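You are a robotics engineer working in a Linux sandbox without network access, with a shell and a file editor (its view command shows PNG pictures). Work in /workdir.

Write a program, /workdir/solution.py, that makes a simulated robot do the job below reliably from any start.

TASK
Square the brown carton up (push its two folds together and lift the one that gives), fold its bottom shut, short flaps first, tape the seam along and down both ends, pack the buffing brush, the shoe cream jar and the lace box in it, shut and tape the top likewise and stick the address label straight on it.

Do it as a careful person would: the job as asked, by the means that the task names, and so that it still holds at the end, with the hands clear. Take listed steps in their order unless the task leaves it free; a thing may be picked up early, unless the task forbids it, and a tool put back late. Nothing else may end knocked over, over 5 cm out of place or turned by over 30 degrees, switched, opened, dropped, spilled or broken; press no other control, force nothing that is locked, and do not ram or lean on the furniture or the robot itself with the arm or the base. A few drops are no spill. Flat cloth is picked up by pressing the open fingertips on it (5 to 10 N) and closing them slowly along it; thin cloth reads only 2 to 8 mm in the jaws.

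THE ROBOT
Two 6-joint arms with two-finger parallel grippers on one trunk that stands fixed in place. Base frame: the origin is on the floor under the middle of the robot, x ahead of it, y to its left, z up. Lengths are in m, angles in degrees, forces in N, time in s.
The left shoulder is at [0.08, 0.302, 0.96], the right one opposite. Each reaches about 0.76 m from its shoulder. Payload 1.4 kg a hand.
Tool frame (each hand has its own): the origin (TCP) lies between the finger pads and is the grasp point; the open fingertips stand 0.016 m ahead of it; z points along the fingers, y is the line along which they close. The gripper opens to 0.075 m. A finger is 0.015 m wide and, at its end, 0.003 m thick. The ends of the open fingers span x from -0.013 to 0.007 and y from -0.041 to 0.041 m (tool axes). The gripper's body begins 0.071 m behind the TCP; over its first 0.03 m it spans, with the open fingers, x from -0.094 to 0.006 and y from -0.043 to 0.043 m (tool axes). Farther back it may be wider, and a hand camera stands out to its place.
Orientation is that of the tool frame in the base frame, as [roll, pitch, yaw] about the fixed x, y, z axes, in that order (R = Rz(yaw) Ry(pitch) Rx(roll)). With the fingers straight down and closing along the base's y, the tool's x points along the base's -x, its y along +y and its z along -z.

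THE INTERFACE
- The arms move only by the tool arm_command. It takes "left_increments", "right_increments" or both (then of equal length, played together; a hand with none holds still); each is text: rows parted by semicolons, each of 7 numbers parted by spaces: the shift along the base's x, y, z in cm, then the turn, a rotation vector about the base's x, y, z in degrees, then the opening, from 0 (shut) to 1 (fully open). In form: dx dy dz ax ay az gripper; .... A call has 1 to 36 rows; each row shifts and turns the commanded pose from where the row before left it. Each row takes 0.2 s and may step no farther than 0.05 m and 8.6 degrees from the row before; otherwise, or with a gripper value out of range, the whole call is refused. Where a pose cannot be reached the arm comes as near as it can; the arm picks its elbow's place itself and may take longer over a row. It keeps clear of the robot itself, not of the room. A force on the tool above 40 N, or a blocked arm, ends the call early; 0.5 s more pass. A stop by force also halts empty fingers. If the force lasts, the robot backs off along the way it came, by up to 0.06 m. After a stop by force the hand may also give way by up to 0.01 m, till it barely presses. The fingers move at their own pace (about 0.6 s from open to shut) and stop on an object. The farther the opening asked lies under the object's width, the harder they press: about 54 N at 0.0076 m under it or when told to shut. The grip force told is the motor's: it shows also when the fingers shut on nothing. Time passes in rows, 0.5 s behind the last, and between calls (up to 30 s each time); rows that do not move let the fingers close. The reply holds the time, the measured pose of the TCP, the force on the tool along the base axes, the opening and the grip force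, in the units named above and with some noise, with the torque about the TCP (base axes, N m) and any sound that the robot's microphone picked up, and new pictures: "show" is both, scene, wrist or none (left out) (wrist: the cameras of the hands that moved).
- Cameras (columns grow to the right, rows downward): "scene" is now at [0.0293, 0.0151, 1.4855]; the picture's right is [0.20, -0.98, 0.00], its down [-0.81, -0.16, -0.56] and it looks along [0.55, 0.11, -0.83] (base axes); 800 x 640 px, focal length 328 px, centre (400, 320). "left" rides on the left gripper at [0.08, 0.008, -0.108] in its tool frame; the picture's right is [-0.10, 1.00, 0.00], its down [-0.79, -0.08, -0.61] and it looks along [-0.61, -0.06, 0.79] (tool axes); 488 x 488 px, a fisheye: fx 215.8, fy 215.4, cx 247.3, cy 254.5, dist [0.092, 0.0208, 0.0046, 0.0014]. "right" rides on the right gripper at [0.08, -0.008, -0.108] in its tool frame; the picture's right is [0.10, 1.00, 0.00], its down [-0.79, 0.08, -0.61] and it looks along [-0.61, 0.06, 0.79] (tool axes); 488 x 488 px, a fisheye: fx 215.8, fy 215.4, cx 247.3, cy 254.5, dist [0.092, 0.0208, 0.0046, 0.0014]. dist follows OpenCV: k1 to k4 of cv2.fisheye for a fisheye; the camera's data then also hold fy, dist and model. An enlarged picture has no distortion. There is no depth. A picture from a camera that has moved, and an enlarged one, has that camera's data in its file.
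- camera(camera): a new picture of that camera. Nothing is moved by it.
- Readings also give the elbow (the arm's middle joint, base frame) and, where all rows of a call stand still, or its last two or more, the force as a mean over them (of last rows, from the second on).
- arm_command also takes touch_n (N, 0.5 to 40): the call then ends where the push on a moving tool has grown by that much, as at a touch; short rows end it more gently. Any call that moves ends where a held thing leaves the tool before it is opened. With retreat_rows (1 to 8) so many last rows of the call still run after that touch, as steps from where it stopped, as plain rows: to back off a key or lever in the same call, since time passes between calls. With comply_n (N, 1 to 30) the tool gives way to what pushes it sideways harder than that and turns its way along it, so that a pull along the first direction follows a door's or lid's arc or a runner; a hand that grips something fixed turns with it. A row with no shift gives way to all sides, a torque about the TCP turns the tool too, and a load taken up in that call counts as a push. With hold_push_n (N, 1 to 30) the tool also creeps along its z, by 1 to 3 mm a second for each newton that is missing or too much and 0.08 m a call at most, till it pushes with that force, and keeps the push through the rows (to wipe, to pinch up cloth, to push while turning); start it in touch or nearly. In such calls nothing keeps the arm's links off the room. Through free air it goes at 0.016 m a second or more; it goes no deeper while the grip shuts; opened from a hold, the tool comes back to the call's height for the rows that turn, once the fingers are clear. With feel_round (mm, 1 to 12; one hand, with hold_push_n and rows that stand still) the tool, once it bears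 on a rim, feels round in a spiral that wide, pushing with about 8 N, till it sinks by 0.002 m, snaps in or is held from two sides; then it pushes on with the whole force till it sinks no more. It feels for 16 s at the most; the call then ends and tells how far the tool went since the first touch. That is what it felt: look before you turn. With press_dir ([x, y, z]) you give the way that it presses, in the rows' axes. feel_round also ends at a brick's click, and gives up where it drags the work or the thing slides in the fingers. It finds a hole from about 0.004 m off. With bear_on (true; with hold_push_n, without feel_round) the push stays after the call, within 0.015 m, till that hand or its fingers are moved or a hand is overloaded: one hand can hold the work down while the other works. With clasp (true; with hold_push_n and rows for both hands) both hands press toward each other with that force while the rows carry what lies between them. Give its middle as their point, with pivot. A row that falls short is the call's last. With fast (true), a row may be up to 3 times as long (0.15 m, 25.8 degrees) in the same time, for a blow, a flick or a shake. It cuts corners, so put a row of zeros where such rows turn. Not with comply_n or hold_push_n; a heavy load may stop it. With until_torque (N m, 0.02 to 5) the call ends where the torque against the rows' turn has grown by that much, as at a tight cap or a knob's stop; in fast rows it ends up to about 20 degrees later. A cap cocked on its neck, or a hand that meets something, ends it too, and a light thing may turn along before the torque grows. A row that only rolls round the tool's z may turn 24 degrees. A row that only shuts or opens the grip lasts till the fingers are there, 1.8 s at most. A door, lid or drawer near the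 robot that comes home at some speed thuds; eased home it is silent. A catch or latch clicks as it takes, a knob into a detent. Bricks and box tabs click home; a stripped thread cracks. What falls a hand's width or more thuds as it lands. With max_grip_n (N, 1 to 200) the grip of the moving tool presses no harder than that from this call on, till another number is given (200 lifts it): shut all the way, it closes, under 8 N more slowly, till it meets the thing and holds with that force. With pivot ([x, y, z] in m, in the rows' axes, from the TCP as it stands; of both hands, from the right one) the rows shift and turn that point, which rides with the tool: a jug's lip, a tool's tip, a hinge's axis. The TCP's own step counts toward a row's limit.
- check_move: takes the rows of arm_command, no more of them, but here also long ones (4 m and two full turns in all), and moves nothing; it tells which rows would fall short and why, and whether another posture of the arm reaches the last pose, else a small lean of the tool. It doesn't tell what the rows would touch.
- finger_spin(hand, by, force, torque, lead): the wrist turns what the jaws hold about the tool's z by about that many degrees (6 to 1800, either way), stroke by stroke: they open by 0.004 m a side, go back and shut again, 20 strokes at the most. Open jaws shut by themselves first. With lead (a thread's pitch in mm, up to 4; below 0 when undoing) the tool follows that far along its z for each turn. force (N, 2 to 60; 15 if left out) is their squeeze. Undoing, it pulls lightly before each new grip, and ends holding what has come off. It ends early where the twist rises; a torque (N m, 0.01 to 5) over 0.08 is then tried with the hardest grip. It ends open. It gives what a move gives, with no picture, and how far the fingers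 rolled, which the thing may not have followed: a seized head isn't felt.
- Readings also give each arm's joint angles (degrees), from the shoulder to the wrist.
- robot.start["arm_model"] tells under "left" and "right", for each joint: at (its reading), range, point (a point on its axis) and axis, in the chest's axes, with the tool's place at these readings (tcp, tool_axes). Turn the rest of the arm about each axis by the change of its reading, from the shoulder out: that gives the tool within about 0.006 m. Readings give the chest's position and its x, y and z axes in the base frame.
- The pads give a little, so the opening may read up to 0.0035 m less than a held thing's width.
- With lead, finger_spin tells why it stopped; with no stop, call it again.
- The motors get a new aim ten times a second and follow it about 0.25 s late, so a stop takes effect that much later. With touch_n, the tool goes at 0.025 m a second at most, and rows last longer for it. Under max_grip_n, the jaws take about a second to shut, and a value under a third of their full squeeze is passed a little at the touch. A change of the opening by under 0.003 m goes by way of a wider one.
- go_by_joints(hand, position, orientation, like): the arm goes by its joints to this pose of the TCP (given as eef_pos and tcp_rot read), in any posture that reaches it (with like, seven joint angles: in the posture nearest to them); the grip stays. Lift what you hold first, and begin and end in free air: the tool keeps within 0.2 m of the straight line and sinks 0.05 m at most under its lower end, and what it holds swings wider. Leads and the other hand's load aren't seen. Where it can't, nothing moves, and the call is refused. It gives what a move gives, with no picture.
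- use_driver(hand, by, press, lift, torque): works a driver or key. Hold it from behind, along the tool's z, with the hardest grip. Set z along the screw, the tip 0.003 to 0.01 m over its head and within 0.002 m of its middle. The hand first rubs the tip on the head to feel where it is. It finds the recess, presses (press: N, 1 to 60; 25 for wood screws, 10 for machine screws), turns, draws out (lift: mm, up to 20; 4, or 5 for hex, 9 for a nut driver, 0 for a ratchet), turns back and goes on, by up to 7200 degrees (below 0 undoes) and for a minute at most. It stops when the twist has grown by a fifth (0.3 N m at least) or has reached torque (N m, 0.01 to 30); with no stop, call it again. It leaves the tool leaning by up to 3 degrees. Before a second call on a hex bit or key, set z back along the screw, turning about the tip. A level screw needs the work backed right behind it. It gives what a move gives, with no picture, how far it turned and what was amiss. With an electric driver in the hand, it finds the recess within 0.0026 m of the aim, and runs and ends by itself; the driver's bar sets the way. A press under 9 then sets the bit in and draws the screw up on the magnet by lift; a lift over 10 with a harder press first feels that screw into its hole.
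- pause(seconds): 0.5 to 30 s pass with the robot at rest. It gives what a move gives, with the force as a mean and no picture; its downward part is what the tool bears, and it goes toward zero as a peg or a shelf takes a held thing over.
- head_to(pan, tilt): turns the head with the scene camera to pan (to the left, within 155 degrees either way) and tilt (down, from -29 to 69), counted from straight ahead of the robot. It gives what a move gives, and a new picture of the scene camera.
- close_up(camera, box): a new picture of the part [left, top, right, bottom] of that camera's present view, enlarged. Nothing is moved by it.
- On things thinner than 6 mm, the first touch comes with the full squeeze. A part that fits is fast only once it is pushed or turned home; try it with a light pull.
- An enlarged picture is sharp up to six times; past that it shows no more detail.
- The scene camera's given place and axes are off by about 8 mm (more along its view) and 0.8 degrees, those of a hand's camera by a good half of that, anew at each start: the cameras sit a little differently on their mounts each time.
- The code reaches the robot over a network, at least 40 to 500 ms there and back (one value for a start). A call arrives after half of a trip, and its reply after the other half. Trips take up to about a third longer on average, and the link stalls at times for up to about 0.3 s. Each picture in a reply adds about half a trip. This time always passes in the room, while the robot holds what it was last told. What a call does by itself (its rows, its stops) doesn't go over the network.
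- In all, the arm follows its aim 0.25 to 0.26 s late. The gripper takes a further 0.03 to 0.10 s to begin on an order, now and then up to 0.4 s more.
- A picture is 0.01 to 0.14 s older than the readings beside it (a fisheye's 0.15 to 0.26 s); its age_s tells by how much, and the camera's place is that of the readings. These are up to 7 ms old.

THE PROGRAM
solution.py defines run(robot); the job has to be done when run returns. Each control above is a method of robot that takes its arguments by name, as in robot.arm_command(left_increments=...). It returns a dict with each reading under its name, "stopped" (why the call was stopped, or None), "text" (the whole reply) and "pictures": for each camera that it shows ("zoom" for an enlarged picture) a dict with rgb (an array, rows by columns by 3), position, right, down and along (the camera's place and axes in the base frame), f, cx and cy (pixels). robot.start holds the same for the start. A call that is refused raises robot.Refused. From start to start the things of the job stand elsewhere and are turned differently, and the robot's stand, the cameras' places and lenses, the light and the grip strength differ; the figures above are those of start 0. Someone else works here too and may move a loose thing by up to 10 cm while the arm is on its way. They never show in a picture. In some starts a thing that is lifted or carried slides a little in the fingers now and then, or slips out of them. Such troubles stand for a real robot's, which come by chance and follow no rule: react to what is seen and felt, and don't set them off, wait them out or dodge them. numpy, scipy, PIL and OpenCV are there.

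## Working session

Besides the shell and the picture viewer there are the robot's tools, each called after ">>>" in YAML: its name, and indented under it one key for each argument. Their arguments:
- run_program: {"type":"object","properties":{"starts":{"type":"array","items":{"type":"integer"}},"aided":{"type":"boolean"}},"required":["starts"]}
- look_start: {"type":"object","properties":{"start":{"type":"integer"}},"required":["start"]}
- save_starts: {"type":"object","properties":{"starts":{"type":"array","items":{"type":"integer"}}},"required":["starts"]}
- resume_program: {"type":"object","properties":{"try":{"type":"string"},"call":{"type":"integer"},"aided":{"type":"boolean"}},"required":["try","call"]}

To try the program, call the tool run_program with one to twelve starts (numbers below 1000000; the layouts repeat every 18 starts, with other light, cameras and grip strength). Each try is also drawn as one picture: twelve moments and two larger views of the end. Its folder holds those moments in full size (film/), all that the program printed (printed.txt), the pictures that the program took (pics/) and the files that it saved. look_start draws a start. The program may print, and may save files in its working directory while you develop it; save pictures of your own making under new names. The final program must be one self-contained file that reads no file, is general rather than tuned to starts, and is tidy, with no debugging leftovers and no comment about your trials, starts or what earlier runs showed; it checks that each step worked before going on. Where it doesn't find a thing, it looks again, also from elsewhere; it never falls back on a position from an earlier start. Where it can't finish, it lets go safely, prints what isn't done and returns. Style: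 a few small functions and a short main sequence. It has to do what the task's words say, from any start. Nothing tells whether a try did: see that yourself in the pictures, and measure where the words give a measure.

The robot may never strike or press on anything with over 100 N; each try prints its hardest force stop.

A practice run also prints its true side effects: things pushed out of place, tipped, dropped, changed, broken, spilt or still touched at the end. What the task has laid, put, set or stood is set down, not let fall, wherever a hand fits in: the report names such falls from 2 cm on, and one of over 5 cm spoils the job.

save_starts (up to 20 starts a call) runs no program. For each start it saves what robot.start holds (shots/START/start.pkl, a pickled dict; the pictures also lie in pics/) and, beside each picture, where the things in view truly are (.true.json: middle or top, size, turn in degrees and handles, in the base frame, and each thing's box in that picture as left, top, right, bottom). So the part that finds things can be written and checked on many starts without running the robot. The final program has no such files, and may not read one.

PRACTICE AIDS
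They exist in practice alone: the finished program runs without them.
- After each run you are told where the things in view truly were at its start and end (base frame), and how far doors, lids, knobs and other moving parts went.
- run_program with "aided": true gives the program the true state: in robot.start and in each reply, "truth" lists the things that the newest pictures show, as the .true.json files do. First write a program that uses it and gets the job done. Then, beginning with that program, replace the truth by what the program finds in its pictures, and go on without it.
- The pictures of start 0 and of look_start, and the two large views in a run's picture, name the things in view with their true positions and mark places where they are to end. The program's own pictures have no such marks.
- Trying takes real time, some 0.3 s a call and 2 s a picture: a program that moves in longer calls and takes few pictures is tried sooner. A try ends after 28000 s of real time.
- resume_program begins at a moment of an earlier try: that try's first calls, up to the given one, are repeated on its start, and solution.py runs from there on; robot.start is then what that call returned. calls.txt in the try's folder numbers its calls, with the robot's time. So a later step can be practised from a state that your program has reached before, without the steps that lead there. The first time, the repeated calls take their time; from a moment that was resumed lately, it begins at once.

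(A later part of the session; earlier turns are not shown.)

>>> run_program:
  starts: [135,136,137,138,139,140,141,142,143,144]
  aided: true

```text
start 135: the program ran to its end; ended at 424 s after 235 calls; force stops 0; side effects: none; picture: runs/101_start135/film.png
truly, at the start (base frame, m): brown carton middle [0.437, 0.01, 0.742], turned -90.0 degrees; buffing brush middle [0.319, 0.203, 0.757], turned 94.0 degrees; brown carton inside top [0.392, 0.01, 0.818], turned -90.0 degrees; shoe cream jar middle [0.343, -0.495, 0.76], turned -158.0 degrees; lace box middle [0.373, 0.331, 0.752], turned 157.0 degrees; address label middle [0.532, 0.235, 0.815], turned -90.0 degrees; brown carton back bottom flap middle [0.348, -0.14, 0.751], turned to 0.0 degrees (shut 90.0, open 0.0); brown carton back wall middle [0.437, -0.14, 0.751], turned to 178.0 degrees (shut 90.0, open 0.0); brown carton front bottom flap middle [0.348, 0.01, 0.742], turned to 0.0 degrees (shut 90.0, open 0.0); brown carton left bottom flap middle [0.352, 0.045, 0.748], turned to 0.0 degrees (shut 90.0, open 0.0); brown carton left wall middle [0.437, 0.045, 0.748], turned to 2.0 degrees (shut 90.0, open 0.0); brown carton back top flap middle [0.526, -0.14, 0.751], turned to 0.0 degrees (shut 90.0, open 0.0); brown carton front top flap middle [0.526, 0.01, 0.742], turned to 0.0 degrees (shut 90.0, open 0.0); brown carton left top flap middle [0.522, 0.045, 0.748], turned to 0.0 degrees (shut 90.0, open 0.0); red tape gun middle [0.461, -0.351, 0.769], turned 10.0 degrees; label feeder middle [0.558, 0.235, 0.777], turned -90.0 degrees
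truly, at the end (base frame, m): brown carton middle [0.285, -0.038, 0.866], turned -94.0 degrees; buffing brush middle [0.373, 0.415, 0.757], turned -176.0 degrees; brown carton inside top [0.362, -0.043, 0.911], turned -94.0 degrees; shoe cream jar middle [0.343, -0.495, 0.76], turned -158.0 degrees; lace box middle [0.495, 0.387, 0.752], turned -114.0 degrees; address label middle [0.532, 0.235, 0.815], turned -90.0 degrees; brown carton right wall middle [0.354, -0.155, 0.866], turned to 89.4 degrees (shut 90.0, open 0.0); brown carton left bottom flap middle [0.367, 0.039, 0.938], turned to 49.9 degrees (shut 90.0, open 0.0); brown carton right bottom flap middle [0.354, -0.154, 0.951], turned to 1.3 degrees (shut 90.0, open 0.0); brown carton left wall middle [0.369, 0.068, 0.866], turned to 89.4 degrees (shut 90.0, open 0.0); brown carton right top flap middle [0.354, -0.155, 0.782], turned to -0.0 degrees (shut 90.0, open 0.0); brown carton front bottom flap middle [0.286, -0.038, 0.955], turned to 1.2 degrees (shut 90.0, open 0.0); brown carton back bottom flap middle [0.438, -0.049, 0.955], turned to 0.0 degrees (shut 90.0, open 0.0); brown carton back wall middle [0.438, -0.049, 0.866], turned to 90.6 degrees (shut 90.0, open 0.0); brown carton left top flap middle [0.369, 0.067, 0.782], turned to 1.2 degrees (shut 90.0, open 0.0); brown carton front top flap middle [0.285, -0.038, 0.778], turned to 0.1 degrees (shut 90.0, open 0.0)
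truly, parts that move: brown carton back bottom flap turns from 90 (shut) to 0 (open) degrees: 0 at the start, 0 to 0 on the way, 0 at the end; brown carton back wall turns from 90 (shut) to 0 (open) degrees: 178 at the start, 45 to 178 on the way, 90.6 at the end; brown carton front bottom flap turns from 90 (shut) to 0 (open) degrees: 0 at the start, 0 to 1.4 on the way, 1.2 at the end; brown carton left bottom flap turns from 90 (shut) to 0 (open) degrees: 0 at the start, -0.1 to 99.4 on the way, 49.9 at the end; brown carton left wall turns from 90 (shut) to 0 (open) degrees: 2 at the start, 2 to 135 on the way, 89.4 at the end; brown carton back top flap turns from 90 (shut) to 0 (open) degrees: 0 at the start, -3.3 to 0.7 on the way, 0.7 at the end; brown carton front top flap turns from 90 (shut) to 0 (open) degrees: 0 at the start, 0 to 0.6 on the way, 0.1 at the end; brown carton left top flap turns from 90 (shut) to 0 (open) degrees: 0 at the start, 0 to 2.1 on the way, 1.2 at the end
DONE

start 136: the program ran to its end; ended at 486 s after 250 calls; force stops 1, the hardest at 40 N; side effects: none; picture: runs/101_start136/film.png
truly, at the start (base frame, m): buffing brush middle [0.268, 0.209, 0.757], turned -34.0 degrees; brown carton inside top [0.342, 0.01, 0.818], turned -90.0 degrees; shoe cream jar middle [0.354, -0.534, 0.76], turned 30.0 degrees; lace box middle [0.381, 0.361, 0.752], turned -94.0 degrees; address label middle [0.482, 0.235, 0.815], turned -90.0 degrees; brown carton back bottom flap middle [0.298, -0.14, 0.751], turned to 0.0 degrees (shut 90.0, open 0.0); brown carton back wall middle [0.387, -0.14, 0.751], turned to 178.0 degrees (shut 90.0, open 0.0); brown carton front bottom flap middle [0.298, 0.01,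 0.742], turned to 0.0 degrees (shut 90.0, open 0.0); brown carton back top flap middle [0.476, -0.14, 0.751], turned to 0.0 degrees (shut 90.0, open 0.0); brown carton left bottom flap middle [0.302, 0.045, 0.748], turned to 0.0 degrees (shut 90.0, open 0.0); brown carton left wall middle [0.387, 0.045, 0.748], turned to 2.0 degrees (shut 90.0, open 0.0); brown carton front top flap middle [0.476, 0.01, 0.742], turned to 0.0 degrees (shut 90.0, open 0.0); brown carton left top flap middle [0.472, 0.045, 0.748], turned to 0.0 degrees (shut 90.0, open 0.0); red tape gun middle [0.411, -0.351, 0.769], turned 10.0 degrees; label feeder middle [0.508, 0.235, 0.777], turned -90.0 degrees; leaflet middle [0.746, -0.095, 0.873], turned -90.0 degrees
truly, at the end (base frame, m): brown carton middle [0.283, -0.055, 0.866], turned -92.0 degrees; buffing brush middle [0.254, 0.387, 0.757], turned -94.0 degrees; brown carton inside top [0.359, -0.057, 0.911], turned -92.0 degrees; shoe cream jar middle [0.354, -0.534, 0.76], turned 30.0 degrees; lace box middle [0.381, 0.361, 0.752], turned -94.0 degrees; address label middle [0.482, 0.235, 0.815], turned -90.0 degrees; brown carton right bottom flap middle [0.356, -0.157, 0.951], turned to 1.4 degrees (shut 90.0, open 0.0); brown carton right wall middle [0.356, -0.158, 0.866], turned to 98.5 degrees (shut 90.0, open 0.0); brown carton right top flap middle [0.356, -0.158, 0.782], turned to -0.0 degrees (shut 90.0, open 0.0); brown carton left bottom flap middle [0.362, 0.065, 0.951], turned to 1.1 degrees (shut 90.0, open 0.0); brown carton front bottom flap middle [0.282, -0.055, 0.955], turned to -0.4 degrees (shut 90.0, open 0.0); brown carton left wall middle [0.362, 0.066, 0.866], turned to 98.5 degrees (shut 90.0, open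 0.0); label feeder middle [0.508, 0.235, 0.777], turned -90.0 degrees; brown carton back bottom flap middle [0.435, -0.037, 0.955], turned to -0.4 degrees (shut 90.0, open 0.0); brown carton left top flap middle [0.362, 0.065, 0.782], turned to 0.9 degrees (shut 90.0, open 0.0); red tape gun middle [0.499, -0.482, 0.769], turned -105.0 degrees
truly, parts that move: brown carton back bottom flap turns from 90 (shut) to 0 (open) degrees: 0 at the start, -0.4 to 0.2 on the way, -0.4 at the end; brown carton back wall turns from 90 (shut) to 0 (open) degrees: 178 at the start, 45 to 178 on the way, 81.5 at the end; brown carton front bottom flap turns from 90 (shut) to 0 (open) degrees: 0 at the start, -0.4 to 2.5 on the way, -0.4 at the end; brown carton back top flap turns from 90 (shut) to 0 (open) degrees: 0 at the start, -7.1 to 1.9 on the way, 1.5 at the end; brown carton left bottom flap turns from 90 (shut) to 0 (open) degrees: 0 at the start, -0.6 to 4.3 on the way, 1.1 at the end; brown carton left wall turns from 90 (shut) to 0 (open) degrees: 2 at the start, 2 to 135 on the way, 98.5 at the end; brown carton front top flap turns from 90 (shut) to 0 (open) degrees: 0 at the start, 0 to 1.8 on the way, 0.1 at the end; brown carton left top flap turns from 90 (shut) to 0 (open) degrees: 0 at the start, 0 to 11.8 on the way, 0.9 at the end
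Trouble: stopped in row 1 (left hand): the force on the tool passed its limit at 40 N (the readings are from after the stop); the commanded pose is now the measured one.
Trouble: the carton does not look as it should.
Trouble: the carton does not look as it should.
Trouble: the carton does not look as it should.
Trouble: the carton does not look as it should.
GAVE UP 8 fold the left short flap of the bottom

start 137: the program ran to its end; ended at 395 s after 213 calls; force stops 0; side effects: none; picture: runs/101_start137/film.png
truly, at the start (base frame, m): brown carton middle [0.387, 0.01, 0.742], turned -90.0 degrees; buffing brush middle [0.362, 0.168, 0.757], turned -159.0 degrees; brown carton inside top [0.342, 0.01, 0.818], turned -90.0 degrees; shoe cream jar middle [0.352, -0.515, 0.76], turned 86.0 degrees; lace box middle [0.29, 0.372, 0.752], turned 67.0 degrees; address label middle [0.482, 0.235, 0.815], turned -90.0 degrees; brown carton back bottom flap middle [0.298, -0.14, 0.751], turned to 0.0 degrees (shut 90.0, open 0.0); brown carton back wall middle [0.387, -0.14, 0.751], turned to 178.0 degrees (shut 90.0, open 0.0); label feeder middle [0.508, 0.235, 0.777], turned -90.0 degrees; brown carton left wall middle [0.387, 0.045, 0.748], turned to 2.0 degrees (shut 90.0, open 0.0); brown carton left bottom flap middle [0.302, 0.045, 0.748], turned to 0.0 degrees (shut 90.0, open 0.0); brown carton left top flap middle [0.472, 0.045, 0.748], turned to 0.0 degrees (shut 90.0, open 0.0); brown carton front bottom flap middle [0.298, 0.01, 0.742], turned to 0.0 degrees (shut 90.0, open 0.0); brown carton back top flap middle [0.476, -0.14, 0.751], turned to 0.0 degrees (shut 90.0, open 0.0); brown carton front top flap middle [0.476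, 0.01, 0.742], turned to 0.0 degrees (shut 90.0, open 0.0); red tape gun middle [0.411, -0.351, 0.769], turned 10.0 degrees
truly, at the end (base frame, m): brown carton middle [0.287, -0.039, 0.866], turned -99.0 degrees; buffing brush middle [0.428, 0.372, 0.757], turned -160.0 degrees; brown carton inside top [0.363, -0.052, 0.911], turned -99.0 degrees; shoe cream jar middle [0.352, -0.515, 0.76], turned 86.0 degrees; lace box middle [0.29, 0.372, 0.752], turned 67.0 degrees; address label middle [0.482, 0.235, 0.815], turned -90.0 degrees; brown carton left bottom flap middle [0.375, 0.027, 0.937], turned to 51.6 degrees (shut 90.0, open 0.0); brown carton right wall middle [0.344, -0.165, 0.866], turned to 87.9 degrees (shut 90.0, open 0.0); brown carton right bottom flap middle [0.344, -0.164, 0.951], turned to 1.3 degrees (shut 90.0, open 0.0); brown carton left wall middle [0.381, 0.056, 0.866], turned to 87.9 degrees (shut 90.0, open 0.0); brown carton right top flap middle [0.344, -0.165, 0.782], turned to -0.0 degrees (shut 90.0, open 0.0); brown carton front bottom flap middle [0.288, -0.039, 0.955], turned to 1.2 degrees (shut 90.0, open 0.0); brown carton back bottom flap middle [0.438, -0.069, 0.955], turned to 0.0 degrees (shut 90.0, open 0.0); brown carton back wall middle [0.438, -0.069, 0.866], turned to 92.1 degrees (shut 90.0, open 0.0); brown carton left top flap middle [0.381, 0.055, 0.782], turned to 1.3 degrees (shut 90.0, open 0.0); brown carton back top flap middle [0.437, -0.069, 0.778], turned to 1.2 degrees (shut 90.0, open 0.0)
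truly, parts that move: brown carton back bottom flap turns from 90 (shut) to 0 (open) degrees: 0 at the start, 0 to 0 on the way, 0 at the end; brown carton back wall turns from 90 (shut) to 0 (open) degrees: 178 at the start, 45 to 178 on the way, 92.1 at the end; brown carton left wall turns from 90 (shut) to 0 (open) degrees: 2 at the start, 2 to 135 on the way, 87.9 at the end; brown carton left bottom flap turns from 90 (shut) to 0 (open) degrees: 0 at the start, 0 to 101.7 on the way, 51.6 at the end; brown carton left top flap turns from 90 (shut) to 0 (open) degrees: 0 at the start, 0 to 10 on the way, 1.3 at the end; brown carton front bottom flap turns from 90 (shut) to 0 (open) degrees: 0 at the start, 0 to 1.5 on the way, 1.2 at the end; brown carton back top flap turns from 90 (shut) to 0 (open) degrees: 0 at the start, -5.7 to 1.2 on the way, 1.2 at the end; brown carton front top flap turns from 90 (shut) to 0 (open) degrees: 0 at the start, 0 to 1.8 on the way, 0.6 at the end
DONE

start 138: the program ran to its end; ended at 377 s after 208 calls; force stops 0; side effects: none; picture: runs/101_start138/film.png
truly, at the start (base frame, m): brown carton middle [0.387, 0.06, 0.742], turned -90.0 degrees; buffing brush middle [0.393, 0.254, 0.757], turned 100.0 degrees; brown carton inside top [0.342, 0.06, 0.818], turned -90.0 degrees; shoe cream jar middle [0.425, -0.432, 0.76], turned 83.0 degrees; lace box middle [0.283, 0.348, 0.752], turned 100.0 degrees; address label middle [0.482, 0.285, 0.815], turned -90.0 degrees; brown carton back bottom flap middle [0.298, -0.09, 0.751], turned to 0.0 degrees (shut 90.0, open 0.0); brown carton back wall middle [0.387, -0.09, 0.751], turned to 178.0 degrees (shut 90.0, open 0.0); brown carton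 front bottom flap middle [0.298, 0.06, 0.742], turned to 0.0 degrees (shut 90.0, open 0.0); brown carton left bottom flap middle [0.302, 0.095, 0.748], turned to 0.0 degrees (shut 90.0, open 0.0); brown carton left wall middle [0.387, 0.095, 0.748], turned to 2.0 degrees (shut 90.0, open 0.0); label feeder middle [0.508, 0.285, 0.777], turned -90.0 degrees; brown carton back top flap middle [0.476, -0.09, 0.751], turned to 0.0 degrees (shut 90.0, open 0.0); brown carton front top flap middle [0.476, 0.06, 0.742], turned to 0.0 degrees (shut 90.0, open 0.0); brown carton left top flap middle [0.472, 0.095, 0.748], turned to 0.0 degrees (shut 90.0, open 0.0); red tape gun middle [0.411, -0.301, 0.769], turned 10.0 degrees
truly, at the end (base frame, m): 
truly, parts that move: brown carton back bottom flap turns from 90 (shut) to 0 (open) degrees: 0 at the start, 0 to 0 on the way, 0 at the end; brown carton back wall turns from 90 (shut) to 0 (open) degrees: 178 at the start, 178 to 178 on the way, 178 at the end; brown carton front bottom flap turns from 90 (shut) to 0 (open) degrees: 0 at the start, 0 to 0 on the way, 0 at the end; brown carton left bottom flap turns from 90 (shut) to 0 (open) degrees: 0 at the start, 0 to 0 on the way, 0 at the end; brown carton left wall turns from 90 (shut) to 0 (open) degrees: 2 at the start, 2 to 2 on the way, 2 at the end; brown carton back top flap turns from 90 (shut) to 0 (open) degrees: 0 at the start, 0 to 0 on the way, 0 at the end; brown carton front top flap turns from 90 (shut) to 0 (open) degrees: 0 at the start, 0 to 0 on the way, 0 at the end; brown carton left top flap turns from 90 (shut) to 0 (open) degrees: 0 at the start, 0 to 0 on the way, 0 at the end
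DONE

start 139: the program ran to its end; ended at 423 s after 252 calls; force stops 0; side effects: none; picture: runs/101_start139/film.png
truly, at the start (base frame, m): buffing brush middle [0.346, 0.162, 0.757], turned 52.0 degrees; brown carton inside top [0.35, -0.024, 0.818], turned -93.0 degrees; shoe cream jar middle [0.3, -0.527, 0.76], turned -60.0 degrees; lace box middle [0.329, 0.315, 0.752], turned 134.0 degrees; address label middle [0.496, 0.193, 0.815], turned -94.0 degrees; brown carton back bottom flap middle [0.298, -0.172, 0.751], turned to 0.0 degrees (shut 90.0, open 0.0); brown carton back wall middle [0.387, -0.176, 0.751], turned to 178.0 degrees (shut 90.0, open 0.0); brown carton front bottom flap middle [0.306, -0.022, 0.742], turned to 0.0 degrees (shut 90.0, open 0.0); brown carton left bottom flap middle [0.311, 0.013, 0.748], turned to 0.0 degrees (shut 90.0, open 0.0); brown carton left wall middle [0.396, 0.009, 0.748], turned to 2.0 degrees (shut 90.0, open 0.0); brown carton back top flap middle [0.475, -0.181, 0.751], turned to 0.0 degrees (shut 90.0, open 0.0); brown carton front top flap middle [0.483, -0.031, 0.742], turned to 0.0 degrees (shut 90.0, open 0.0); brown carton left top flap middle [0.481, 0.004, 0.748], turned to 0.0 degrees (shut 90.0, open 0.0); label feeder middle [0.522, 0.191, 0.777], turned -94.0 degrees; red tape gun middle [0.443, -0.365, 0.769], turned 15.0 degrees; leaflet middle [0.729, -0.075, 0.873], turned -91.0 degrees
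truly, at the end (base frame, m): brown carton middle [0.294, -0.033, 0.866], turned -94.0 degrees; buffing brush middle [0.456, 0.352, 0.757], turned -8.0 degrees; brown carton inside top [0.37, -0.039, 0.911], turned -94.0 degrees; shoe cream jar middle [0.3, -0.527, 0.76], turned -60.0 degrees; lace box middle [0.324, 0.372, 0.752], turned 105.0 degrees; address label middle [0.496, 0.193, 0.815], turned -94.0 degrees; brown carton left bottom flap middle [0.377, 0.043, 0.937], turned to 50.8 degrees (shut 90.0, open 0.0); brown carton right wall middle [0.362, -0.151, 0.866], turned to 89.9 degrees (shut 90.0, open 0.0); brown carton right bottom flap middle [0.361, -0.15, 0.951], turned to 1.3 degrees (shut 90.0, open 0.0); brown carton left wall middle [0.379, 0.072, 0.866], turned to 89.9 degrees (shut 90.0, open 0.0); brown carton right top flap middle [0.361, -0.151, 0.782], turned to -0.0 degrees (shut 90.0, open 0.0); brown carton front bottom flap middle [0.294, -0.033, 0.955], turned to 1.0 degrees (shut 90.0, open 0.0); brown carton back bottom flap middle [0.447, -0.045, 0.955], turned to 0.0 degrees (shut 90.0, open 0.0); brown carton back wall middle [0.447, -0.045, 0.866], turned to 90.1 degrees (shut 90.0, open 0.0); brown carton left top flap middle [0.379, 0.071, 0.782], turned to 1.0 degrees (shut 90.0, open 0.0); brown carton back top flap middle [0.446, -0.045, 0.778], turned to 0.6 degrees (shut 90.0, open 0.0)
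truly, parts that move: brown carton back bottom flap turns from 90 (shut) to 0 (open) degrees: 0 at the start, 0 to 0 on the way, 0 at the end; brown carton back wall turns from 90 (shut) to 0 (open) degrees: 178 at the start, 45 to 178 on the way, 90.1 at the end; brown carton front bottom flap turns from 90 (shut) to 0 (open) degrees: 0 at the start, 0 to 2.5 on the way, 1 at the end; brown carton left bottom flap turns from 90 (shut) to 0 (open) degrees: 0 at the start, -6.8 to 101.5 on the way, 50.8 at the end; brown carton left wall turns from 90 (shut) to 0 (open) degrees: 2 at the start, 2 to 135 on the way, 89.9 at the end; brown carton back top flap turns from 90 (shut) to 0 (open) degrees: 0 at the start, -7.1 to 0.6 on the way, 0.6 at the end; brown carton front top flap turns from 90 (shut) to 0 (open) degrees: 0 at the start, 0 to 0.9 on the way, 0.2 at the end; brown carton left top flap turns from 90 (shut) to 0 (open) degrees: 0 at the start, 0 to 1.8 on the way, 1 at the end
DONE

start 140: the program ran to its end; ended at 424 s after 252 calls; force stops 0; side effects: none; picture: runs/101_start140/film.png
truly, at the start (base frame, m): buffing brush middle [0.392, 0.166, 0.757], turned -3.0 degrees; brown carton inside top [0.372, -0.023, 0.818], turned -85.0 degrees; shoe cream jar middle [0.402, -0.534, 0.76], turned -166.0 degrees; lace box middle [0.396, 0.291, 0.752], turned 132.0 degrees; address label middle [0.518, 0.237, 0.815], turned -98.0 degrees; brown carton left bottom flap middle [0.329, 0.009, 0.748], turned to 0.0 degrees (shut 90.0, open 0.0); brown carton back bottom flap middle [0.341, -0.176, 0.751], turned to 0.0 degrees (shut 90.0, open 0.0); brown carton left wall middle [0.413, 0.016, 0.748], turned to 2.0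 degrees (shut 90.0, open 0.0); brown carton front bottom flap middle [0.328, -0.027, 0.742], turned to 0.0 degrees (shut 90.0, open 0.0); brown carton back wall middle [0.429, -0.169, 0.751], turned to 178.0 degrees (shut 90.0, open 0.0); brown carton left top flap middle [0.498, 0.023, 0.748], turned to 0.0 degrees (shut 90.0, open 0.0); label feeder middle [0.543, 0.233, 0.777], turned -98.0 degrees; brown carton front top flap middle [0.505, -0.012, 0.742], turned to 0.0 degrees (shut 90.0, open 0.0); brown carton back top flap middle [0.518, -0.161, 0.751], turned to 0.0 degrees (shut 90.0, open 0.0); red tape gun middle [0.556, -0.381, 0.769], turned 8.0 degrees
truly, at the end (base frame, m): brown carton middle [0.315, -0.037, 0.866], turned -94.0 degrees; buffing brush middle [0.419, 0.385, 0.757], turned -3.0 degrees; brown carton inside top [0.392, -0.042, 0.911], turned -94.0 degrees; shoe cream jar middle [0.353, -0.496, 0.761], turned -163.0 degrees; lace box middle [0.538, 0.397, 0.752], turned 101.0 degrees; address label middle [0.518, 0.237, 0.815], turned -98.0 degrees; brown carton right wall middle [0.385, -0.153, 0.866], turned to 90.2 degrees (shut 90.0, open 0.0); brown carton left bottom flap middle [0.398, 0.041, 0.938], turned to 48.9 degrees (shut 90.0, open 0.0); brown carton right bottom flap middle [0.384, -0.153, 0.951], turned to 1.2 degrees (shut 90.0, open 0.0); brown carton left wall middle [0.399, 0.07, 0.866], turned to 90.2 degrees (shut 90.0, open 0.0); brown carton right top flap middle [0.384, -0.153, 0.782], turned to -0.0 degrees (shut 90.0, open 0.0); brown carton back bottom flap middle [0.469, -0.047, 0.955], turned to 0.0 degrees (shut 90.0, open 0.0); brown carton front bottom flap middle [0.316, -0.037, 0.955], turned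 to 1.2 degrees (shut 90.0, open 0.0); brown carton back wall middle [0.469, -0.047, 0.866], turned to 89.8 degrees (shut 90.0, open 0.0); brown carton left top flap middle [0.399, 0.069, 0.782], turned to 1.1 degrees (shut 90.0, open 0.0); brown carton front top flap middle [0.315, -0.037, 0.778], turned to -0.2 degrees (shut 90.0, open 0.0)
truly, parts that move: brown carton left bottom flap turns from 90 (shut) to 0 (open) degrees: 0 at the start, 0 to 97.7 on the way, 48.9 at the end; brown carton back bottom flap turns from 90 (shut) to 0 (open) degrees: 0 at the start, 0 to 0 on the way, 0 at the end; brown carton left wall turns from 90 (shut) to 0 (open) degrees: 2 at the start, 2 to 135 on the way, 90.2 at the end; brown carton front bottom flap turns from 90 (shut) to 0 (open) degrees: 0 at the start, 0 to 1.3 on the way, 1.2 at the end; brown carton back wall turns from 90 (shut) to 0 (open) degrees: 178 at the start, 45 to 178 on the way, 89.8 at the end; brown carton left top flap turns from 90 (shut) to 0 (open) degrees: 0 at the start, 0 to 1.2 on the way, 1.1 at the end; brown carton front top flap turns from 90 (shut) to 0 (open) degrees: 0 at the start, -0.7 to 1.4 on the way, -0.2 at the end; brown carton back top flap turns from 90 (shut) to 0 (open) degrees: 0 at the start, -1.9 to 0.2 on the way, 0.2 at the end
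DONE

start 141: the program ran to its end; ended at 397 s after 245 calls; force stops 0; side effects: none; picture: runs/101_start141/film.png
truly, at the start (base frame, m): brown carton middle [0.463, 0.07, 0.742], turned -26.0 degrees; buffing brush middle [0.447, 0.332, 0.757], turned 1.0 degrees; brown carton inside top [0.444, 0.03, 0.818], turned -26.0 degrees; shoe cream jar middle [0.499, -0.302, 0.76], turned 28.0 degrees; lace box middle [0.495, 0.421, 0.752], turned -110.0 degrees; address label middle [0.639, 0.336, 0.815], turned -112.0 degrees; brown carton left top flap middle [0.468, 0.162, 0.748], turned to 0.0 degrees (shut 90.0, open 0.0); brown carton left bottom flap middle [0.395, 0.009, 0.748], turned to 0.0 degrees (shut 90.0, open 0.0); brown carton front bottom flap middle [0.425, -0.01, 0.742], turned to 0.0 degrees (shut 90.0, open 0.0); brown carton left wall middle [0.431, 0.085, 0.748], turned to 2.0 degrees (shut 90.0, open 0.0); brown carton front top flap middle [0.502, 0.15, 0.742], turned to 0.0 degrees (shut 90.0, open 0.0); red tape gun middle [0.5, -0.176, 0.769], turned 4.0 degrees; brown carton back bottom flap middle [0.56, -0.075, 0.751], turned to 0.0 degrees (shut 90.0, open 0.0); label feeder middle [0.663, 0.326, 0.777], turned -112.0 degrees; brown carton back wall middle [0.598, 0.005, 0.751], turned to 178.0 degrees (shut 90.0, open 0.0); brown carton back top flap middle [0.637, 0.086, 0.751], turned to 0.0 degrees (shut 90.0, open 0.0)
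truly, at the end (base frame, m): brown carton middle [0.313, -0.041, 0.866], turned -95.0 degrees; buffing brush middle [0.447, 0.332, 0.757], turned 1.0 degrees; brown carton inside top [0.39, -0.047, 0.911], turned -95.0 degrees; shoe cream jar middle [0.388, -0.363, 0.761], turned 25.0 degrees; lace box middle [0.495, 0.421, 0.752], turned -110.0 degrees; address label middle [0.639, 0.336, 0.815], turned -112.0 degrees; brown carton right wall middle [0.38, -0.158, 0.866], turned to 90.4 degrees (shut 90.0, open 0.0); brown carton left bottom flap middle [0.397, 0.035, 0.937], turned to 51.3 degrees (shut 90.0, open 0.0); brown carton right bottom flap middle [0.38, -0.157, 0.951], turned to 1.3 degrees (shut 90.0, open 0.0); brown carton left wall middle [0.399, 0.065, 0.866], turned to 90.4 degrees (shut 90.0, open 0.0); brown carton right top flap middle [0.38, -0.158, 0.782], turned to -0.0 degrees (shut 90.0, open 0.0); brown carton back bottom flap middle [0.466, -0.052, 0.955], turned to 0.3 degrees (shut 90.0, open 0.0); brown carton front bottom flap middle [0.313, -0.041, 0.955], turned to 0.1 degrees (shut 90.0, open 0.0); brown carton back wall middle [0.466, -0.052, 0.866], turned to 89.6 degrees (shut 90.0, open 0.0); brown carton left top flap middle [0.399, 0.064, 0.782], turned to 0.9 degrees (shut 90.0, open 0.0); brown carton back top flap middle [0.466, -0.052, 0.778], turned to 0.3 degrees (shut 90.0, open 0.0)
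truly, parts that move: brown carton left top flap turns from 90 (shut) to 0 (open) degrees: 0 at the start, 0 to 2.2 on the way, 0.9 at the end; brown carton left bottom flap turns from 90 (shut) to 0 (open) degrees: 0 at the start, 0 to 102.6 on the way, 51.3 at the end; brown carton front bottom flap turns from 90 (shut) to 0 (open) degrees: 0 at the start, 0 to 0.1 on the way, 0.1 at the end; brown carton left wall turns from 90 (shut) to 0 (open) degrees: 2 at the start, 2 to 133.6 on the way, 90.4 at the end; brown carton front top flap turns from 90 (shut) to 0 (open) degrees: 0 at the start, 0 to 1.4 on the way, 0 at the end; brown carton back bottom flap turns from 90 (shut) to 0 (open) degrees: 0 at the start, 0 to 0.6 on the way, 0.3 at the end; brown carton back wall turns from 90 (shut) to 0 (open) degrees: 178 at the start, 46.4 to 178 on the way, 89.6 at the end; brown carton back top flap turns from 90 (shut) to 0 (open) degrees: 0 at the start, 0 to 0.3 on the way, 0.3 at the end
DONE

start 142: the program ran to its end; ended at 390 s after 227 calls; force stops 0; side effects: none; picture: runs/101_start142/film.png
truly, at the start (base frame, m): brown carton middle [0.477, 0.005, 0.742], turned -89.0 degrees; buffing brush middle [0.403, 0.205, 0.757], turned -44.0 degrees; brown carton inside top [0.432, 0.004, 0.818], turned -89.0 degrees; shoe cream jar middle [0.326, -0.48, 0.76], turned -180.0 degrees; lace box middle [0.409, 0.342, 0.752], turned -25.0 degrees; address label middle [0.574, 0.214, 0.815], turned -77.0 degrees; brown carton back bottom flap middle [0.391, -0.147, 0.751], turned to 0.0 degrees (shut 90.0, open 0.0); brown carton front bottom flap middle [0.388, 0.003, 0.742], turned to 0.0 degrees (shut 90.0, open 0.0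); brown carton left bottom flap middle [0.391, 0.038, 0.748], turned to 0.0 degrees (shut 90.0, open 0.0); brown carton back wall middle [0.48, -0.145, 0.751], turned to 178.0 degrees (shut 90.0, open 0.0); brown carton left wall middle [0.476, 0.04, 0.748], turned to 2.0 degrees (shut 90.0, open 0.0); red tape gun middle [0.439, -0.327, 0.769], turned 10.0 degrees; label feeder middle [0.599, 0.22, 0.777], turned -77.0 degrees; brown carton back top flap middle [0.568, -0.144, 0.751], turned to 0.0 degrees (shut 90.0, open 0.0); brown carton front top flap middle [0.566, 0.006, 0.742], turned to 0.0 degrees (shut 90.0, open 0.0); brown carton left top flap middle [0.561, 0.041, 0.748], turned to 0.0 degrees (shut 90.0, open 0.0)
truly, at the end (base frame, m): brown carton middle [0.284, -0.029, 0.866], turned -94.0 degrees; buffing brush middle [0.493, 0.388, 0.757], turned -43.0 degrees; brown carton inside top [0.361, -0.034, 0.911], turned -94.0 degrees; shoe cream jar middle [0.326, -0.48, 0.76], turned -180.0 degrees; lace box middle [0.409, 0.342, 0.752], turned -25.0 degrees; address label middle [0.574, 0.214, 0.815], turned -77.0 degrees; brown carton left bottom flap middle [0.366, 0.047, 0.937], turned to 51.7 degrees (shut 90.0, open 0.0); brown carton right wall middle [0.354, -0.146, 0.866], turned to 89.2 degrees (shut 90.0, open 0.0); brown carton right bottom flap middle [0.354, -0.145, 0.951], turned to 1.3 degrees (shut 90.0, open 0.0); brown carton left wall middle [0.368, 0.077, 0.866], turned to 89.2 degrees (shut 90.0, open 0.0); brown carton right top flap middle [0.353, -0.146, 0.782], turned to 0.0 degrees (shut 90.0, open 0.0); brown carton back bottom flap middle [0.438, -0.041, 0.955], turned to 0.0 degrees (shut 90.0, open 0.0); brown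 carton front bottom flap middle [0.284, -0.029, 0.955], turned to 0.1 degrees (shut 90.0, open 0.0); brown carton back wall middle [0.438, -0.041, 0.866], turned to 90.8 degrees (shut 90.0, open 0.0); brown carton left top flap middle [0.368, 0.076, 0.782], turned to 1.1 degrees (shut 90.0, open 0.0); brown carton back top flap middle [0.437, -0.041, 0.778], turned to 0.6 degrees (shut 90.0, open 0.0)
truly, parts that move: brown carton back bottom flap turns from 90 (shut) to 0 (open) degrees: 0 at the start, 0 to 0 on the way, 0 at the end; brown carton front bottom flap turns from 90 (shut) to 0 (open) degrees: 0 at the start, 0 to 0.1 on the way, 0.1 at the end; brown carton left bottom flap turns from 90 (shut) to 0 (open) degrees: 0 at the start, 0 to 102.8 on the way, 51.7 at the end; brown carton back wall turns from 90 (shut) to 0 (open) degrees: 178 at the start, 45 to 178 on the way, 90.8 at the end; brown carton left wall turns from 90 (shut) to 0 (open) degrees: 2 at the start, 2 to 135 on the way, 89.2 at the end; brown carton back top flap turns from 90 (shut) to 0 (open) degrees: 0 at the start, 0 to 0.6 on the way, 0.6 at the end; brown carton front top flap turns from 90 (shut) to 0 (open) degrees: 0 at the start, -0.3 to 0.6 on the way, -0.2 at the end; brown carton left top flap turns from 90 (shut) to 0 (open) degrees: 0 at the start, 0 to 2 on the way, 1.1 at the end
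DONE

start 143: the program ran to its end; ended at 467 s after 245 calls; force stops 0; side effects: none; picture: runs/101_start143/film.png
truly, at the start (base frame, m): brown carton middle [0.386, 0.05, 0.742], turned -85.0 degrees; buffing brush middle [0.378, 0.246, 0.757], turned -26.0 degrees; brown carton inside top [0.342, 0.046, 0.818], turned -85.0 degrees; shoe cream jar middle [0.493, -0.418, 0.76], turned -149.0 degrees; lace box middle [0.432, 0.375, 0.752], turned 83.0 degrees; address label middle [0.54, 0.295, 0.815], turned -59.0 degrees; brown carton back bottom flap middle [0.312, -0.108, 0.751], turned to 0.0 degrees (shut 90.0, open 0.0); brown carton front bottom flap middle [0.298, 0.042, 0.742], turned to 0.0 degrees (shut 90.0, open 0.0); brown carton back wall middle [0.4, -0.099, 0.751], turned to 178.0 degrees (shut 90.0, open 0.0); brown carton left bottom flap middle [0.298, 0.077, 0.748], turned to 0.0 degrees (shut 90.0, open 0.0); brown carton left wall middle [0.383, 0.085, 0.748], turned to 2.0 degrees (shut 90.0, open 0.0); brown carton left top flap middle [0.467, 0.093, 0.748], turned to 0.0 degrees (shut 90.0, open 0.0); brown carton front top flap middle [0.475, 0.059, 0.742], turned to 0.0 degrees (shut 90.0, open 0.0); brown carton back top flap middle [0.489, -0.091, 0.751], turned to 0.0 degrees (shut 90.0, open 0.0); label feeder middle [0.562, 0.309, 0.777], turned -59.0 degrees; red tape gun middle [0.428, -0.276, 0.769], turned 9.0 degrees
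truly, at the end (base frame, m): brown carton middle [0.296, -0.026, 0.866], turned -110.0 degrees; buffing brush middle [0.33, 0.383, 0.757], turned -85.0 degrees; brown carton inside top [0.368, -0.052, 0.911], turned -110.0 degrees; shoe cream jar middle [0.386, -0.424, 0.761], turned -147.0 degrees; lace box middle [0.439, 0.386, 0.752], turned 52.0 degrees; address label middle [0.54, 0.295, 0.815], turned -59.0 degrees; brown carton right wall middle [0.331, -0.159, 0.866], turned to 88.8 degrees (shut 90.0, open 0.0); brown carton left bottom flap middle [0.396, 0.026, 0.94], turned to 46.3 degrees (shut 90.0, open 0.0); brown carton right bottom flap middle [0.331, -0.158, 0.951], turned to 1.3 degrees (shut 90.0, open 0.0); brown carton left wall middle [0.405, 0.052, 0.866], turned to 88.8 degrees (shut 90.0, open 0.0); brown carton right top flap middle [0.33, -0.159, 0.782], turned to -0.0 degrees (shut 90.0, open 0.0); brown carton back bottom flap middle [0.44, -0.08, 0.955], turned to 0.0 degrees (shut 90.0, open 0.0); brown carton front bottom flap middle [0.296, -0.026, 0.955], turned to 0.1 degrees (shut 90.0, open 0.0); brown carton back wall middle [0.44, -0.08, 0.866], turned to 91.2 degrees (shut 90.0, open 0.0); brown carton left top flap middle [0.405, 0.051, 0.782], turned to 1.1 degrees (shut 90.0, open 0.0); brown carton back top flap middle [0.44, -0.08, 0.778], turned to 0.3 degrees (shut 90.0, open 0.0)
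truly, parts that move: brown carton back bottom flap turns from 90 (shut) to 0 (open) degrees: 0 at the start, 0 to 0 on the way, 0 at the end; brown carton front bottom flap turns from 90 (shut) to 0 (open) degrees: 0 at the start, 0 to 0.1 on the way, 0.1 at the end; brown carton back wall turns from 90 (shut) to 0 (open) degrees: 178 at the start, 45 to 178 on the way, 91.2 at the end; brown carton left bottom flap turns from 90 (shut) to 0 (open) degrees: 0 at the start, -0.5 to 92.1 on the way, 46.3 at the end; brown carton left wall turns from 90 (shut) to 0 (open) degrees: 2 at the start, 2 to 135 on the way, 88.8 at the end; brown carton left top flap turns from 90 (shut) to 0 (open) degrees: 0 at the start, 0 to 1.6 on the way, 1.1 at the end; brown carton front top flap turns from 90 (shut) to 0 (open) degrees: 0 at the start, 0 to 1.6 on the way, 1 at the end; brown carton back top flap turns from 90 (shut) to 0 (open) degrees: 0 at the start, 0 to 0.3 on the way, 0.3 at the end
DONE

start 144: the program ran to its end; ended at 380 s after 234 calls; force stops 0; side effects: none; picture: runs/101_start144/film.png
truly, at the start (base frame, m): buffing brush middle [0.44, 0.364, 0.757], turned -118.0 degrees; brown carton inside top [0.431, 0.107, 0.818], turned -110.0 degrees; shoe cream jar middle [0.56, -0.323, 0.76], turned 17.0 degrees; lace box middle [0.391, 0.545, 0.752], turned 120.0 degrees; address label middle [0.59, 0.417, 0.815], turned -76.0 degrees; brown carton back bottom flap middle [0.339, -0.019, 0.751], turned to 0.0 degrees (shut 90.0, open 0.0); brown carton back wall middle [0.422, -0.049, 0.751], turned to 178.0 degrees (shut 90.0, open 0.0); brown carton left bottom flap middle [0.405, 0.154, 0.748], turned to 0.0 degrees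 (shut 90.0, open 0.0); brown carton front bottom flap middle [0.39, 0.122, 0.742], turned to 0.0 degrees (shut 90.0, open 0.0); brown carton back top flap middle [0.506, -0.079, 0.751], turned to 0.0 degrees (shut 90.0, open 0.0); brown carton left wall middle [0.485, 0.125, 0.748], turned to 2.0 degrees (shut 90.0, open 0.0); red tape gun middle [0.54, -0.18, 0.769], turned 12.0 degrees; label feeder middle [0.615, 0.424, 0.777], turned -76.0 degrees; brown carton front top flap middle [0.557, 0.062, 0.742], turned to 0.0 degrees (shut 90.0, open 0.0); brown carton left top flap middle [0.565, 0.096, 0.748], turned to 0.0 degrees (shut 90.0, open 0.0)
truly, at the end (base frame, m): brown carton middle [0.318, -0.028, 0.866], turned -93.0 degrees; buffing brush middle [0.42, 0.362, 0.757], turned -178.0 degrees; brown carton inside top [0.394, -0.032, 0.911], turned -93.0 degrees; shoe cream jar middle [0.393, -0.359, 0.761], turned 22.0 degrees; lace box middle [0.391, 0.545, 0.752], turned 120.0 degrees; address label middle [0.59, 0.417, 0.815], turned -76.0 degrees; brown carton left bottom flap middle [0.398, 0.049, 0.937], turned to 50.9 degrees (shut 90.0, open 0.0); brown carton right wall middle [0.389, -0.145, 0.866], turned to 88.7 degrees (shut 90.0, open 0.0); brown carton right bottom flap middle [0.389, -0.144, 0.951], turned to 1.3 degrees (shut 90.0, open 0.0); brown carton left wall middle [0.4, 0.078, 0.866], turned to 88.7 degrees (shut 90.0, open 0.0); brown carton right top flap middle [0.389, -0.145, 0.782], turned to 0.0 degrees (shut 90.0, open 0.0); brown carton front bottom flap middle [0.318, -0.028, 0.955], turned to 0.1 degrees (shut 90.0, open 0.0); brown carton back bottom flap middle [0.471, -0.039, 0.955], turned to 0.2 degrees (shut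 90.0, open 0.0); brown carton back wall middle [0.471, -0.039, 0.866], turned to 91.3 degrees (shut 90.0, open 0.0); brown carton left top flap middle [0.4, 0.078, 0.782], turned to 0.5 degrees (shut 90.0, open 0.0); brown carton front top flap middle [0.318, -0.028, 0.778], turned to 0.1 degrees (shut 90.0, open 0.0)
truly, parts that move: brown carton back bottom flap turns from 90 (shut) to 0 (open) degrees: 0 at the start, 0 to 0.2 on the way, 0.2 at the end; brown carton back wall turns from 90 (shut) to 0 (open) degrees: 178 at the start, 45 to 178 on the way, 91.3 at the end; brown carton left bottom flap turns from 90 (shut) to 0 (open) degrees: 0 at the start, -0.5 to 101.6 on the way, 50.9 at the end; brown carton front bottom flap turns from 90 (shut) to 0 (open) degrees: 0 at the start, 0 to 0.2 on the way, 0.1 at the end; brown carton back top flap turns from 90 (shut) to 0 (open) degrees: 0 at the start, 0 to 3 on the way, 0.5 at the end; brown carton left wall turns from 90 (shut) to 0 (open) degrees: 2 at the start, 2 to 135 on the way, 88.7 at the end; brown carton front top flap turns from 90 (shut) to 0 (open) degrees: 0 at the start, 0 to 1.4 on the way, 0.1 at the end; brown carton left top flap turns from 90 (shut) to 0 (open) degrees: 0 at the start, 0 to 0.6 on the way, 0.5 at the end
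DONE
```

```bash
cd /workdir; for s in 135 136 137 139 140 141 142 143 144; do echo "#### $s"; grep -v '^\[[0-9]* t[0-9]*\]       \.' runs/101_start$s/log.txt | awk '/== 7 /{f=1} f' | grep -v "carton (" | head -14 | cut -c1-150; done; echo "######## 138"; grep -v '^\[[0-9]* t[0-9]*\]       \.' runs/101_start138/log.txt | cut -c1-200 | tail -70
```

```text
#### 135
[204 t366] == 7 true it up for folding real 466
[205 t366]   skew 0.0 (361 -47 -3) true (362 -48 -3) z866 tilt 90 Kw:90 lw:90 rw:90
[205 t366]   PROVOKE 4 36 15
[212 t379]   peek held true (335 22 52) z867 tilt 90 Kw:127 lw:53 rw:53 
[217 t386]   skew 24.0 (359 -16 15) true (348 10 38) z866 tilt 90 lw:66 rw:66
[224 t403]   peek past true (358 -67 -18) z867 tilt 90 Kw:76 lw:104 rw:104 
[229 t410]   skew -2.0 (360 -46 -2) true (361 -48 -4) z866 tilt 90 Kw:89 lw:91 rw:91
[229 t410] == 8 fold the left short flap of the bottom real 533
[235 t423] DONE true (361 -43 -4) z866 tilt 90 Kw:91 lb:50 lw:89 rw:89 true (532 235 -90) z815 tilt 0 real 551
#### 136
[201 t416] == 7 true it up for folding real 504
[202 t416]   skew 13.75 (350 -32 -4) true (359 -13 9) z866 tilt 90 lw:77 rw:77
[202 t416]   PROVOKE 3 -50 12
[209 t430]   peek held true (356 -90 -22) z867 tilt 90 Kw:57 lb:4 lw:123 rb:4 rw:123 
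[214 t440]   skew -7.5 (350 -48 5) true (359 -58 -2) z866 tilt 90 lw:98 rw:98
[214 t440] == 8 fold the left short flap of the bottom real 536
[216 t440] FAILED ('the carton does not look as it should',) [('<module>', 74), ('run', 2173), ('carry_out', 2057), ('crease_short_flap', 1554), ('see
[216 t440]  l 307 331 971 lag -3 0 3 | r 296 -330 975 lag -2 2 1
[217 t440] true (359 -58 -2) z866 tilt 90 lw:98 rw:98
[225 t452] FAILED ('the carton does not look as it should',) [('<module>', 74), ('run', 2173), ('carry_out', 2057), ('crease_short_flap', 1554), ('see
[225 t452]  l 307 330 972 lag 0 0 0 | r 294 -328 978 lag 0 -0 0
[226 t452] true (359 -58 -2) z866 tilt 90 lw:98 rw:98
[234 t463] FAILED ('the carton does not look as it should',) [('<module>', 74), ('run', 2173), ('carry_out', 2057), ('crease_short_flap', 1554), ('see
[234 t463]  l 305 331 977 lag 0 0 0 | r 295 -329 979 lag 0 -0 0
#### 137
[194 t360] == 7 true it up for folding real 482
[195 t360]   skew 1.0 (362 -29 -3) true (358 -28 -2) z866 tilt 90 lw:89 rw:89
[195 t360]   PROVOKE 3 -50 12
[202 t372]   peek held true (346 -106 -35) z866 tilt 90 Kw:45 lw:135 rw:135 
[207 t381]   skew -10.0 (366 -53 -2) true (360 -65 -11) z866 tilt 90 Kw:81 lw:99 rw:99
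[207 t381] == 8 fold the left short flap of the bottom real 518
[213 t394] DONE true (363 -51 -9) z866 tilt 90 Kw:92 lb:52 lw:88 rw:88 true (482 235 -90) z815 tilt 0 real 540
#### 139
[221 t369] == 7 true it up for folding real 486
[222 t369]   skew 23.5 (328 -48 0) true (331 -21 23) z866 tilt 90 Kw:114 lw:66 rw:66
[222 t369]   PROVOKE 4 36 15
[229 t381]   peek held true (288 23 73) z868 tilt 90 Kw:143 lb:-7 lw:37 rb:-3 rw:37 
[234 t387]   skew 27.5 (322 -18 24) true (310 7 51) z866 tilt 90 lw:62 rw:62
[234 t387]   !! limit left [ 74.  10.  84.  88. 125. 100.] 199 36 1030
[241 t404]   peek past true (368 -71 -20) z867 tilt 90 Kw:72 lw:108 rw:108 
[246 t411]   skew -3.25 (364 -44 -3) true (371 -50 -5) z866 tilt 90 Kw:87 lw:93 rw:93
[246 t411] == 8 fold the left short flap of the bottom real 556
[252 t423] DONE true (370 -38 -4) z866 tilt 90 Kw:90 lb:51 lw:90 rw:90 true (496 193 -94) z815 tilt 0 real 572
#### 140
[221 t370] == 7 true it up for folding real 506
[222 t370]   skew 0.0 (397 -57 -7) true (396 -60 -8) z866 tilt 90 Kw:90 lw:90 rw:90
[222 t370]   PROVOKE 0 45 0
[229 t382]   peek held true (374 -8 44) z868 tilt 90 Kw:134 lw:46 rw:46 
[234 t390]   skew 25.25 (398 -53 2) true (391 -25 26) z866 tilt 90 lw:65 rw:65
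[241 t405]   peek past true (392 -69 -18) z867 tilt 89 Kw:76 lw:104 rw:104 
[246 t412]   skew -1.5 (393 -45 -3) true (392 -50 -5) z866 tilt 90 lw:91 rw:91
[246 t412] == 8 fold the left short flap of the bottom real 568
[252 t424] DONE true (391 -42 -4) z866 tilt 90 Kw:90 lb:49 lw:90 rw:90 true (518 237 -98) z815 tilt 0 real 585
#### 141
[214 t345] == 7 true it up for folding real 453
[215 t345]   skew 1.0 (392 -48 -4) true (397 -52 -4) z866 tilt 90 Kw:91 lw:89 rw:89
[215 t345]   PROVOKE 0 45 0
[222 t356]   peek held true (378 1 46) z867 tilt 90 Kw:136 lw:44 rw:44 
[227 t363]   skew 25.0 (398 -45 2) true (396 -19 26) z866 tilt 90 lw:65 rw:65
[234 t379]   peek past true (391 -72 -18) z866 tilt 90 Kw:76 lw:104 rw:104 
[239 t385]   skew -1.5 (385 -46 -2) true (390 -53 -5) z866 tilt 90 Kw:89 lw:91 rw:91
[239 t385] == 8 fold the left short flap of the bottom real 512
[245 t397] DONE true (389 -48 -5) z866 tilt 90 Kw:90 lb:51 lw:90 rw:90 true (639 336 -112) z815 tilt 0 real 528
#### 142
[196 t336] == 7 true it up for folding real 451
[197 t336]   skew 0.25 (364 -45 -4) true (365 -43 -3) z866 tilt 90 Kw:90 lw:90 rw:90
[197 t336]   PROVOKE 0 45 0
[204 t348]   peek held true (346 8 45) z867 tilt 90 Kw:135 lw:45 rw:45 
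[209 t355]   skew 25.0 (365 -47 2) true (358 -15 26) z866 tilt 90 Kw:115 lw:65 rw:65
[216 t370]   peek past true (359 -67 -20) z867 tilt 89 Kw:74 lw:106 rw:106 
[221 t377]   skew -1.5 (362 -45 -3) true (362 -47 -5) z866 tilt 90 Kw:88 lw:92 rw:92
[221 t377] == 8 fold the left short flap of the bottom real 517
[227 t389] DONE true (360 -34 -4) z866 tilt 90 Kw:91 lb:52 lw:89 rw:89 true (574 214 -77) z815 tilt 0 real 537
#### 143
[226 t430] == 7 true it up for folding real 559
[227 t430]   skew 0.5 (362 -45 -3) true (365 -49 -3) z866 tilt 90 Kw:91 lw:89 rw:89
[227 t430]   PROVOKE 1 -45 0
[234 t444]   peek held true (344 -102 -45) z867 tilt 90 Kw:46 lw:134 rw:134 
[239 t452]   skew -9.5 (365 -46 -12) true (365 -60 -21) z866 tilt 90 Kw:81 lw:99 rw:99
[239 t452] == 8 fold the left short flap of the bottom real 591
[240 t452]   !! limit left [  12.   38.   66.   88.   31. -105.] 416 92 964
[245 t466] DONE true (368 -52 -20) z866 tilt 90 Kw:91 lb:46 lw:89 rw:89 true (540 295 -59) z815 tilt 0 real 608
#### 144
[203 t328] == 7 true it up for folding real 435
[204 t328]   skew 1.5 (392 -58 -3) true (398 -53 -2) z866 tilt 90 Kw:92 lw:88 rw:88
[204 t328]   PROVOKE 4 36 15
[211 t340]   peek held true (375 14 53) z867 tilt 90 Kw:127 lw:53 rw:53 
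[216 t346]   skew 23.75 (393 -32 15) true (385 -2 38) z866 tilt 90 lw:67 rw:67
[223 t362]   peek past true (392 -63 -18) z867 tilt 90 Kw:76 lw:104 rw:104 
[228 t368]   skew -1.0 (389 -46 -3) true (394 -43 -4) z866 tilt 90 Kw:89 lw:91 rw:91
[228 t368] == 8 fold the left short flap of the bottom real 497
[234 t380] DONE true (394 -32 -3) z866 tilt 90 Kw:91 lb:51 lw:89 rw:89 true (590 417 -76) z815 tilt 0 real 511
######## 138
[1 t1] == 0 look over the table real 1
[99 t163]   locate flat carton  (377 -14 0) 0.95 0.02 
[100 t163]   locate flat carton  (379 -15 0) 0.95 0.01 
[101 t163]   locate flat carton  (379 -14 0) 0.96 0.02 
[101 t163]   locate tape gun  (402 -300 11) 0.93 0.00 
[102 t163]   locate tape gun  (402 -300 11) 0.98 0.00 
[102 t163]   locate shoe cream jar  (416 -431 1) 0.91 0.00 true (425 -432 83) z760 tilt 0
[103 t163]   locate shoe cream jar  (416 -431 -0) 0.97 0.00 true (425 -432 83) z760 tilt 0
[103 t163]   locate buffing brush  (384 256 -80) 0.97 0.00 true (393 254 100) z757 tilt 0
[104 t163]   locate buffing brush  (385 256 -80) 0.97 0.00 true (393 254 100) z757 tilt 0
[104 t163]   locate lace box  (275 352 -80) 0.98 0.00 true (283 348 100) z752 tilt 0
[105 t163]   locate lace box  (274 352 -81) 0.97 0.00 true (283 348 100) z752 tilt 0
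[105 t163]   locate address label  (475 288 0) 0.99 0.00 true (482 285 -90) z815 tilt 0
[106 t163]   locate address label  (474 288 0) 0.97 0.00 true (482 285 -90) z815 tilt 0
[107 t185] == 1 make room on the right real 237
[107 t185] == 2 lay the tape gun ready real 237
[111 t190]   locate tape gun wrist (398 -301 10) 0.94 0.00 true (411 -301 10) z769 tilt 0
[116 t197]   picked tape gun gap 0.0217
[122 t209]   put (495 -480 -105)
[124 t214]   locate tape gun  None None true (496 -483 -105) z769 tilt 0
[128 t224]   locate tape gun  (488 -482 -105) 0.90 0.00 true (496 -483 -105) z769 tilt 0
[128 t224] == 3 make room on the left real 282
[133 t233]   locate buffing brush wrist (385 259 -80) 1.00 0.00 true (393 254 100) z757 tilt 0
[138 t242]   picked buffing brush gap 0.0415
[144 t252]   put (310 450 -20)
[144 t252] == 4 make room on the left real 315
[144 t252] == 5 square the carton up real 315
[146 t254]   locate flat carton  (378 -15 0) 0.96 0.01 
[154 t269]   locate flat carton  (376 -87 -0) 0.96 0.01 
[167 t287]   peek crack true (387 60 0) z742 tilt 0 Kw:178 
[178 t317]   carton (378 -61 0) [4.] 0.95 0.019 spill 0.06 true (387 60 0) z742 tilt 0 Kw:178
[178 t317] == 6 stand it bottom up real 395
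[179 t317]   carton (378 -61 0) [4.] 0.95 0.019 spill 0.06 true (387 60 0) z742 tilt 0 Kw:178
[185 t333]   peek turned true (387 60 0) z742 tilt 0 Kw:178 
[189 t343]   tipped 1 true (387 60 0) z742 tilt 0 Kw:178
[189 t343] == 7 true it up for folding real 431
[190 t343]   skew 0.0 (361 -45 -2) true (387 60 0) z742 tilt 0 Kw:178
[190 t343]   PROVOKE 1 -45 0
[197 t355]   peek held true (387 60 0) z742 tilt 0 Kw:178 
[202 t363]   skew -10.0 (367 -46 -12) true (387 60 0) z742 tilt 0 Kw:178
[202 t363] == 8 fold the left short flap of the bottom real 460
[203 t363]   carton (362 -56 -20) [ 0.  0.  4. -2.] 0.91 0.045 spill 0.04 true (387 60 0) z742 tilt 0 Kw:178
[208 t376] DONE true (387 60 0) z742 tilt 0 Kw:178 true (482 285 -90) z815 tilt 0 real 478
```

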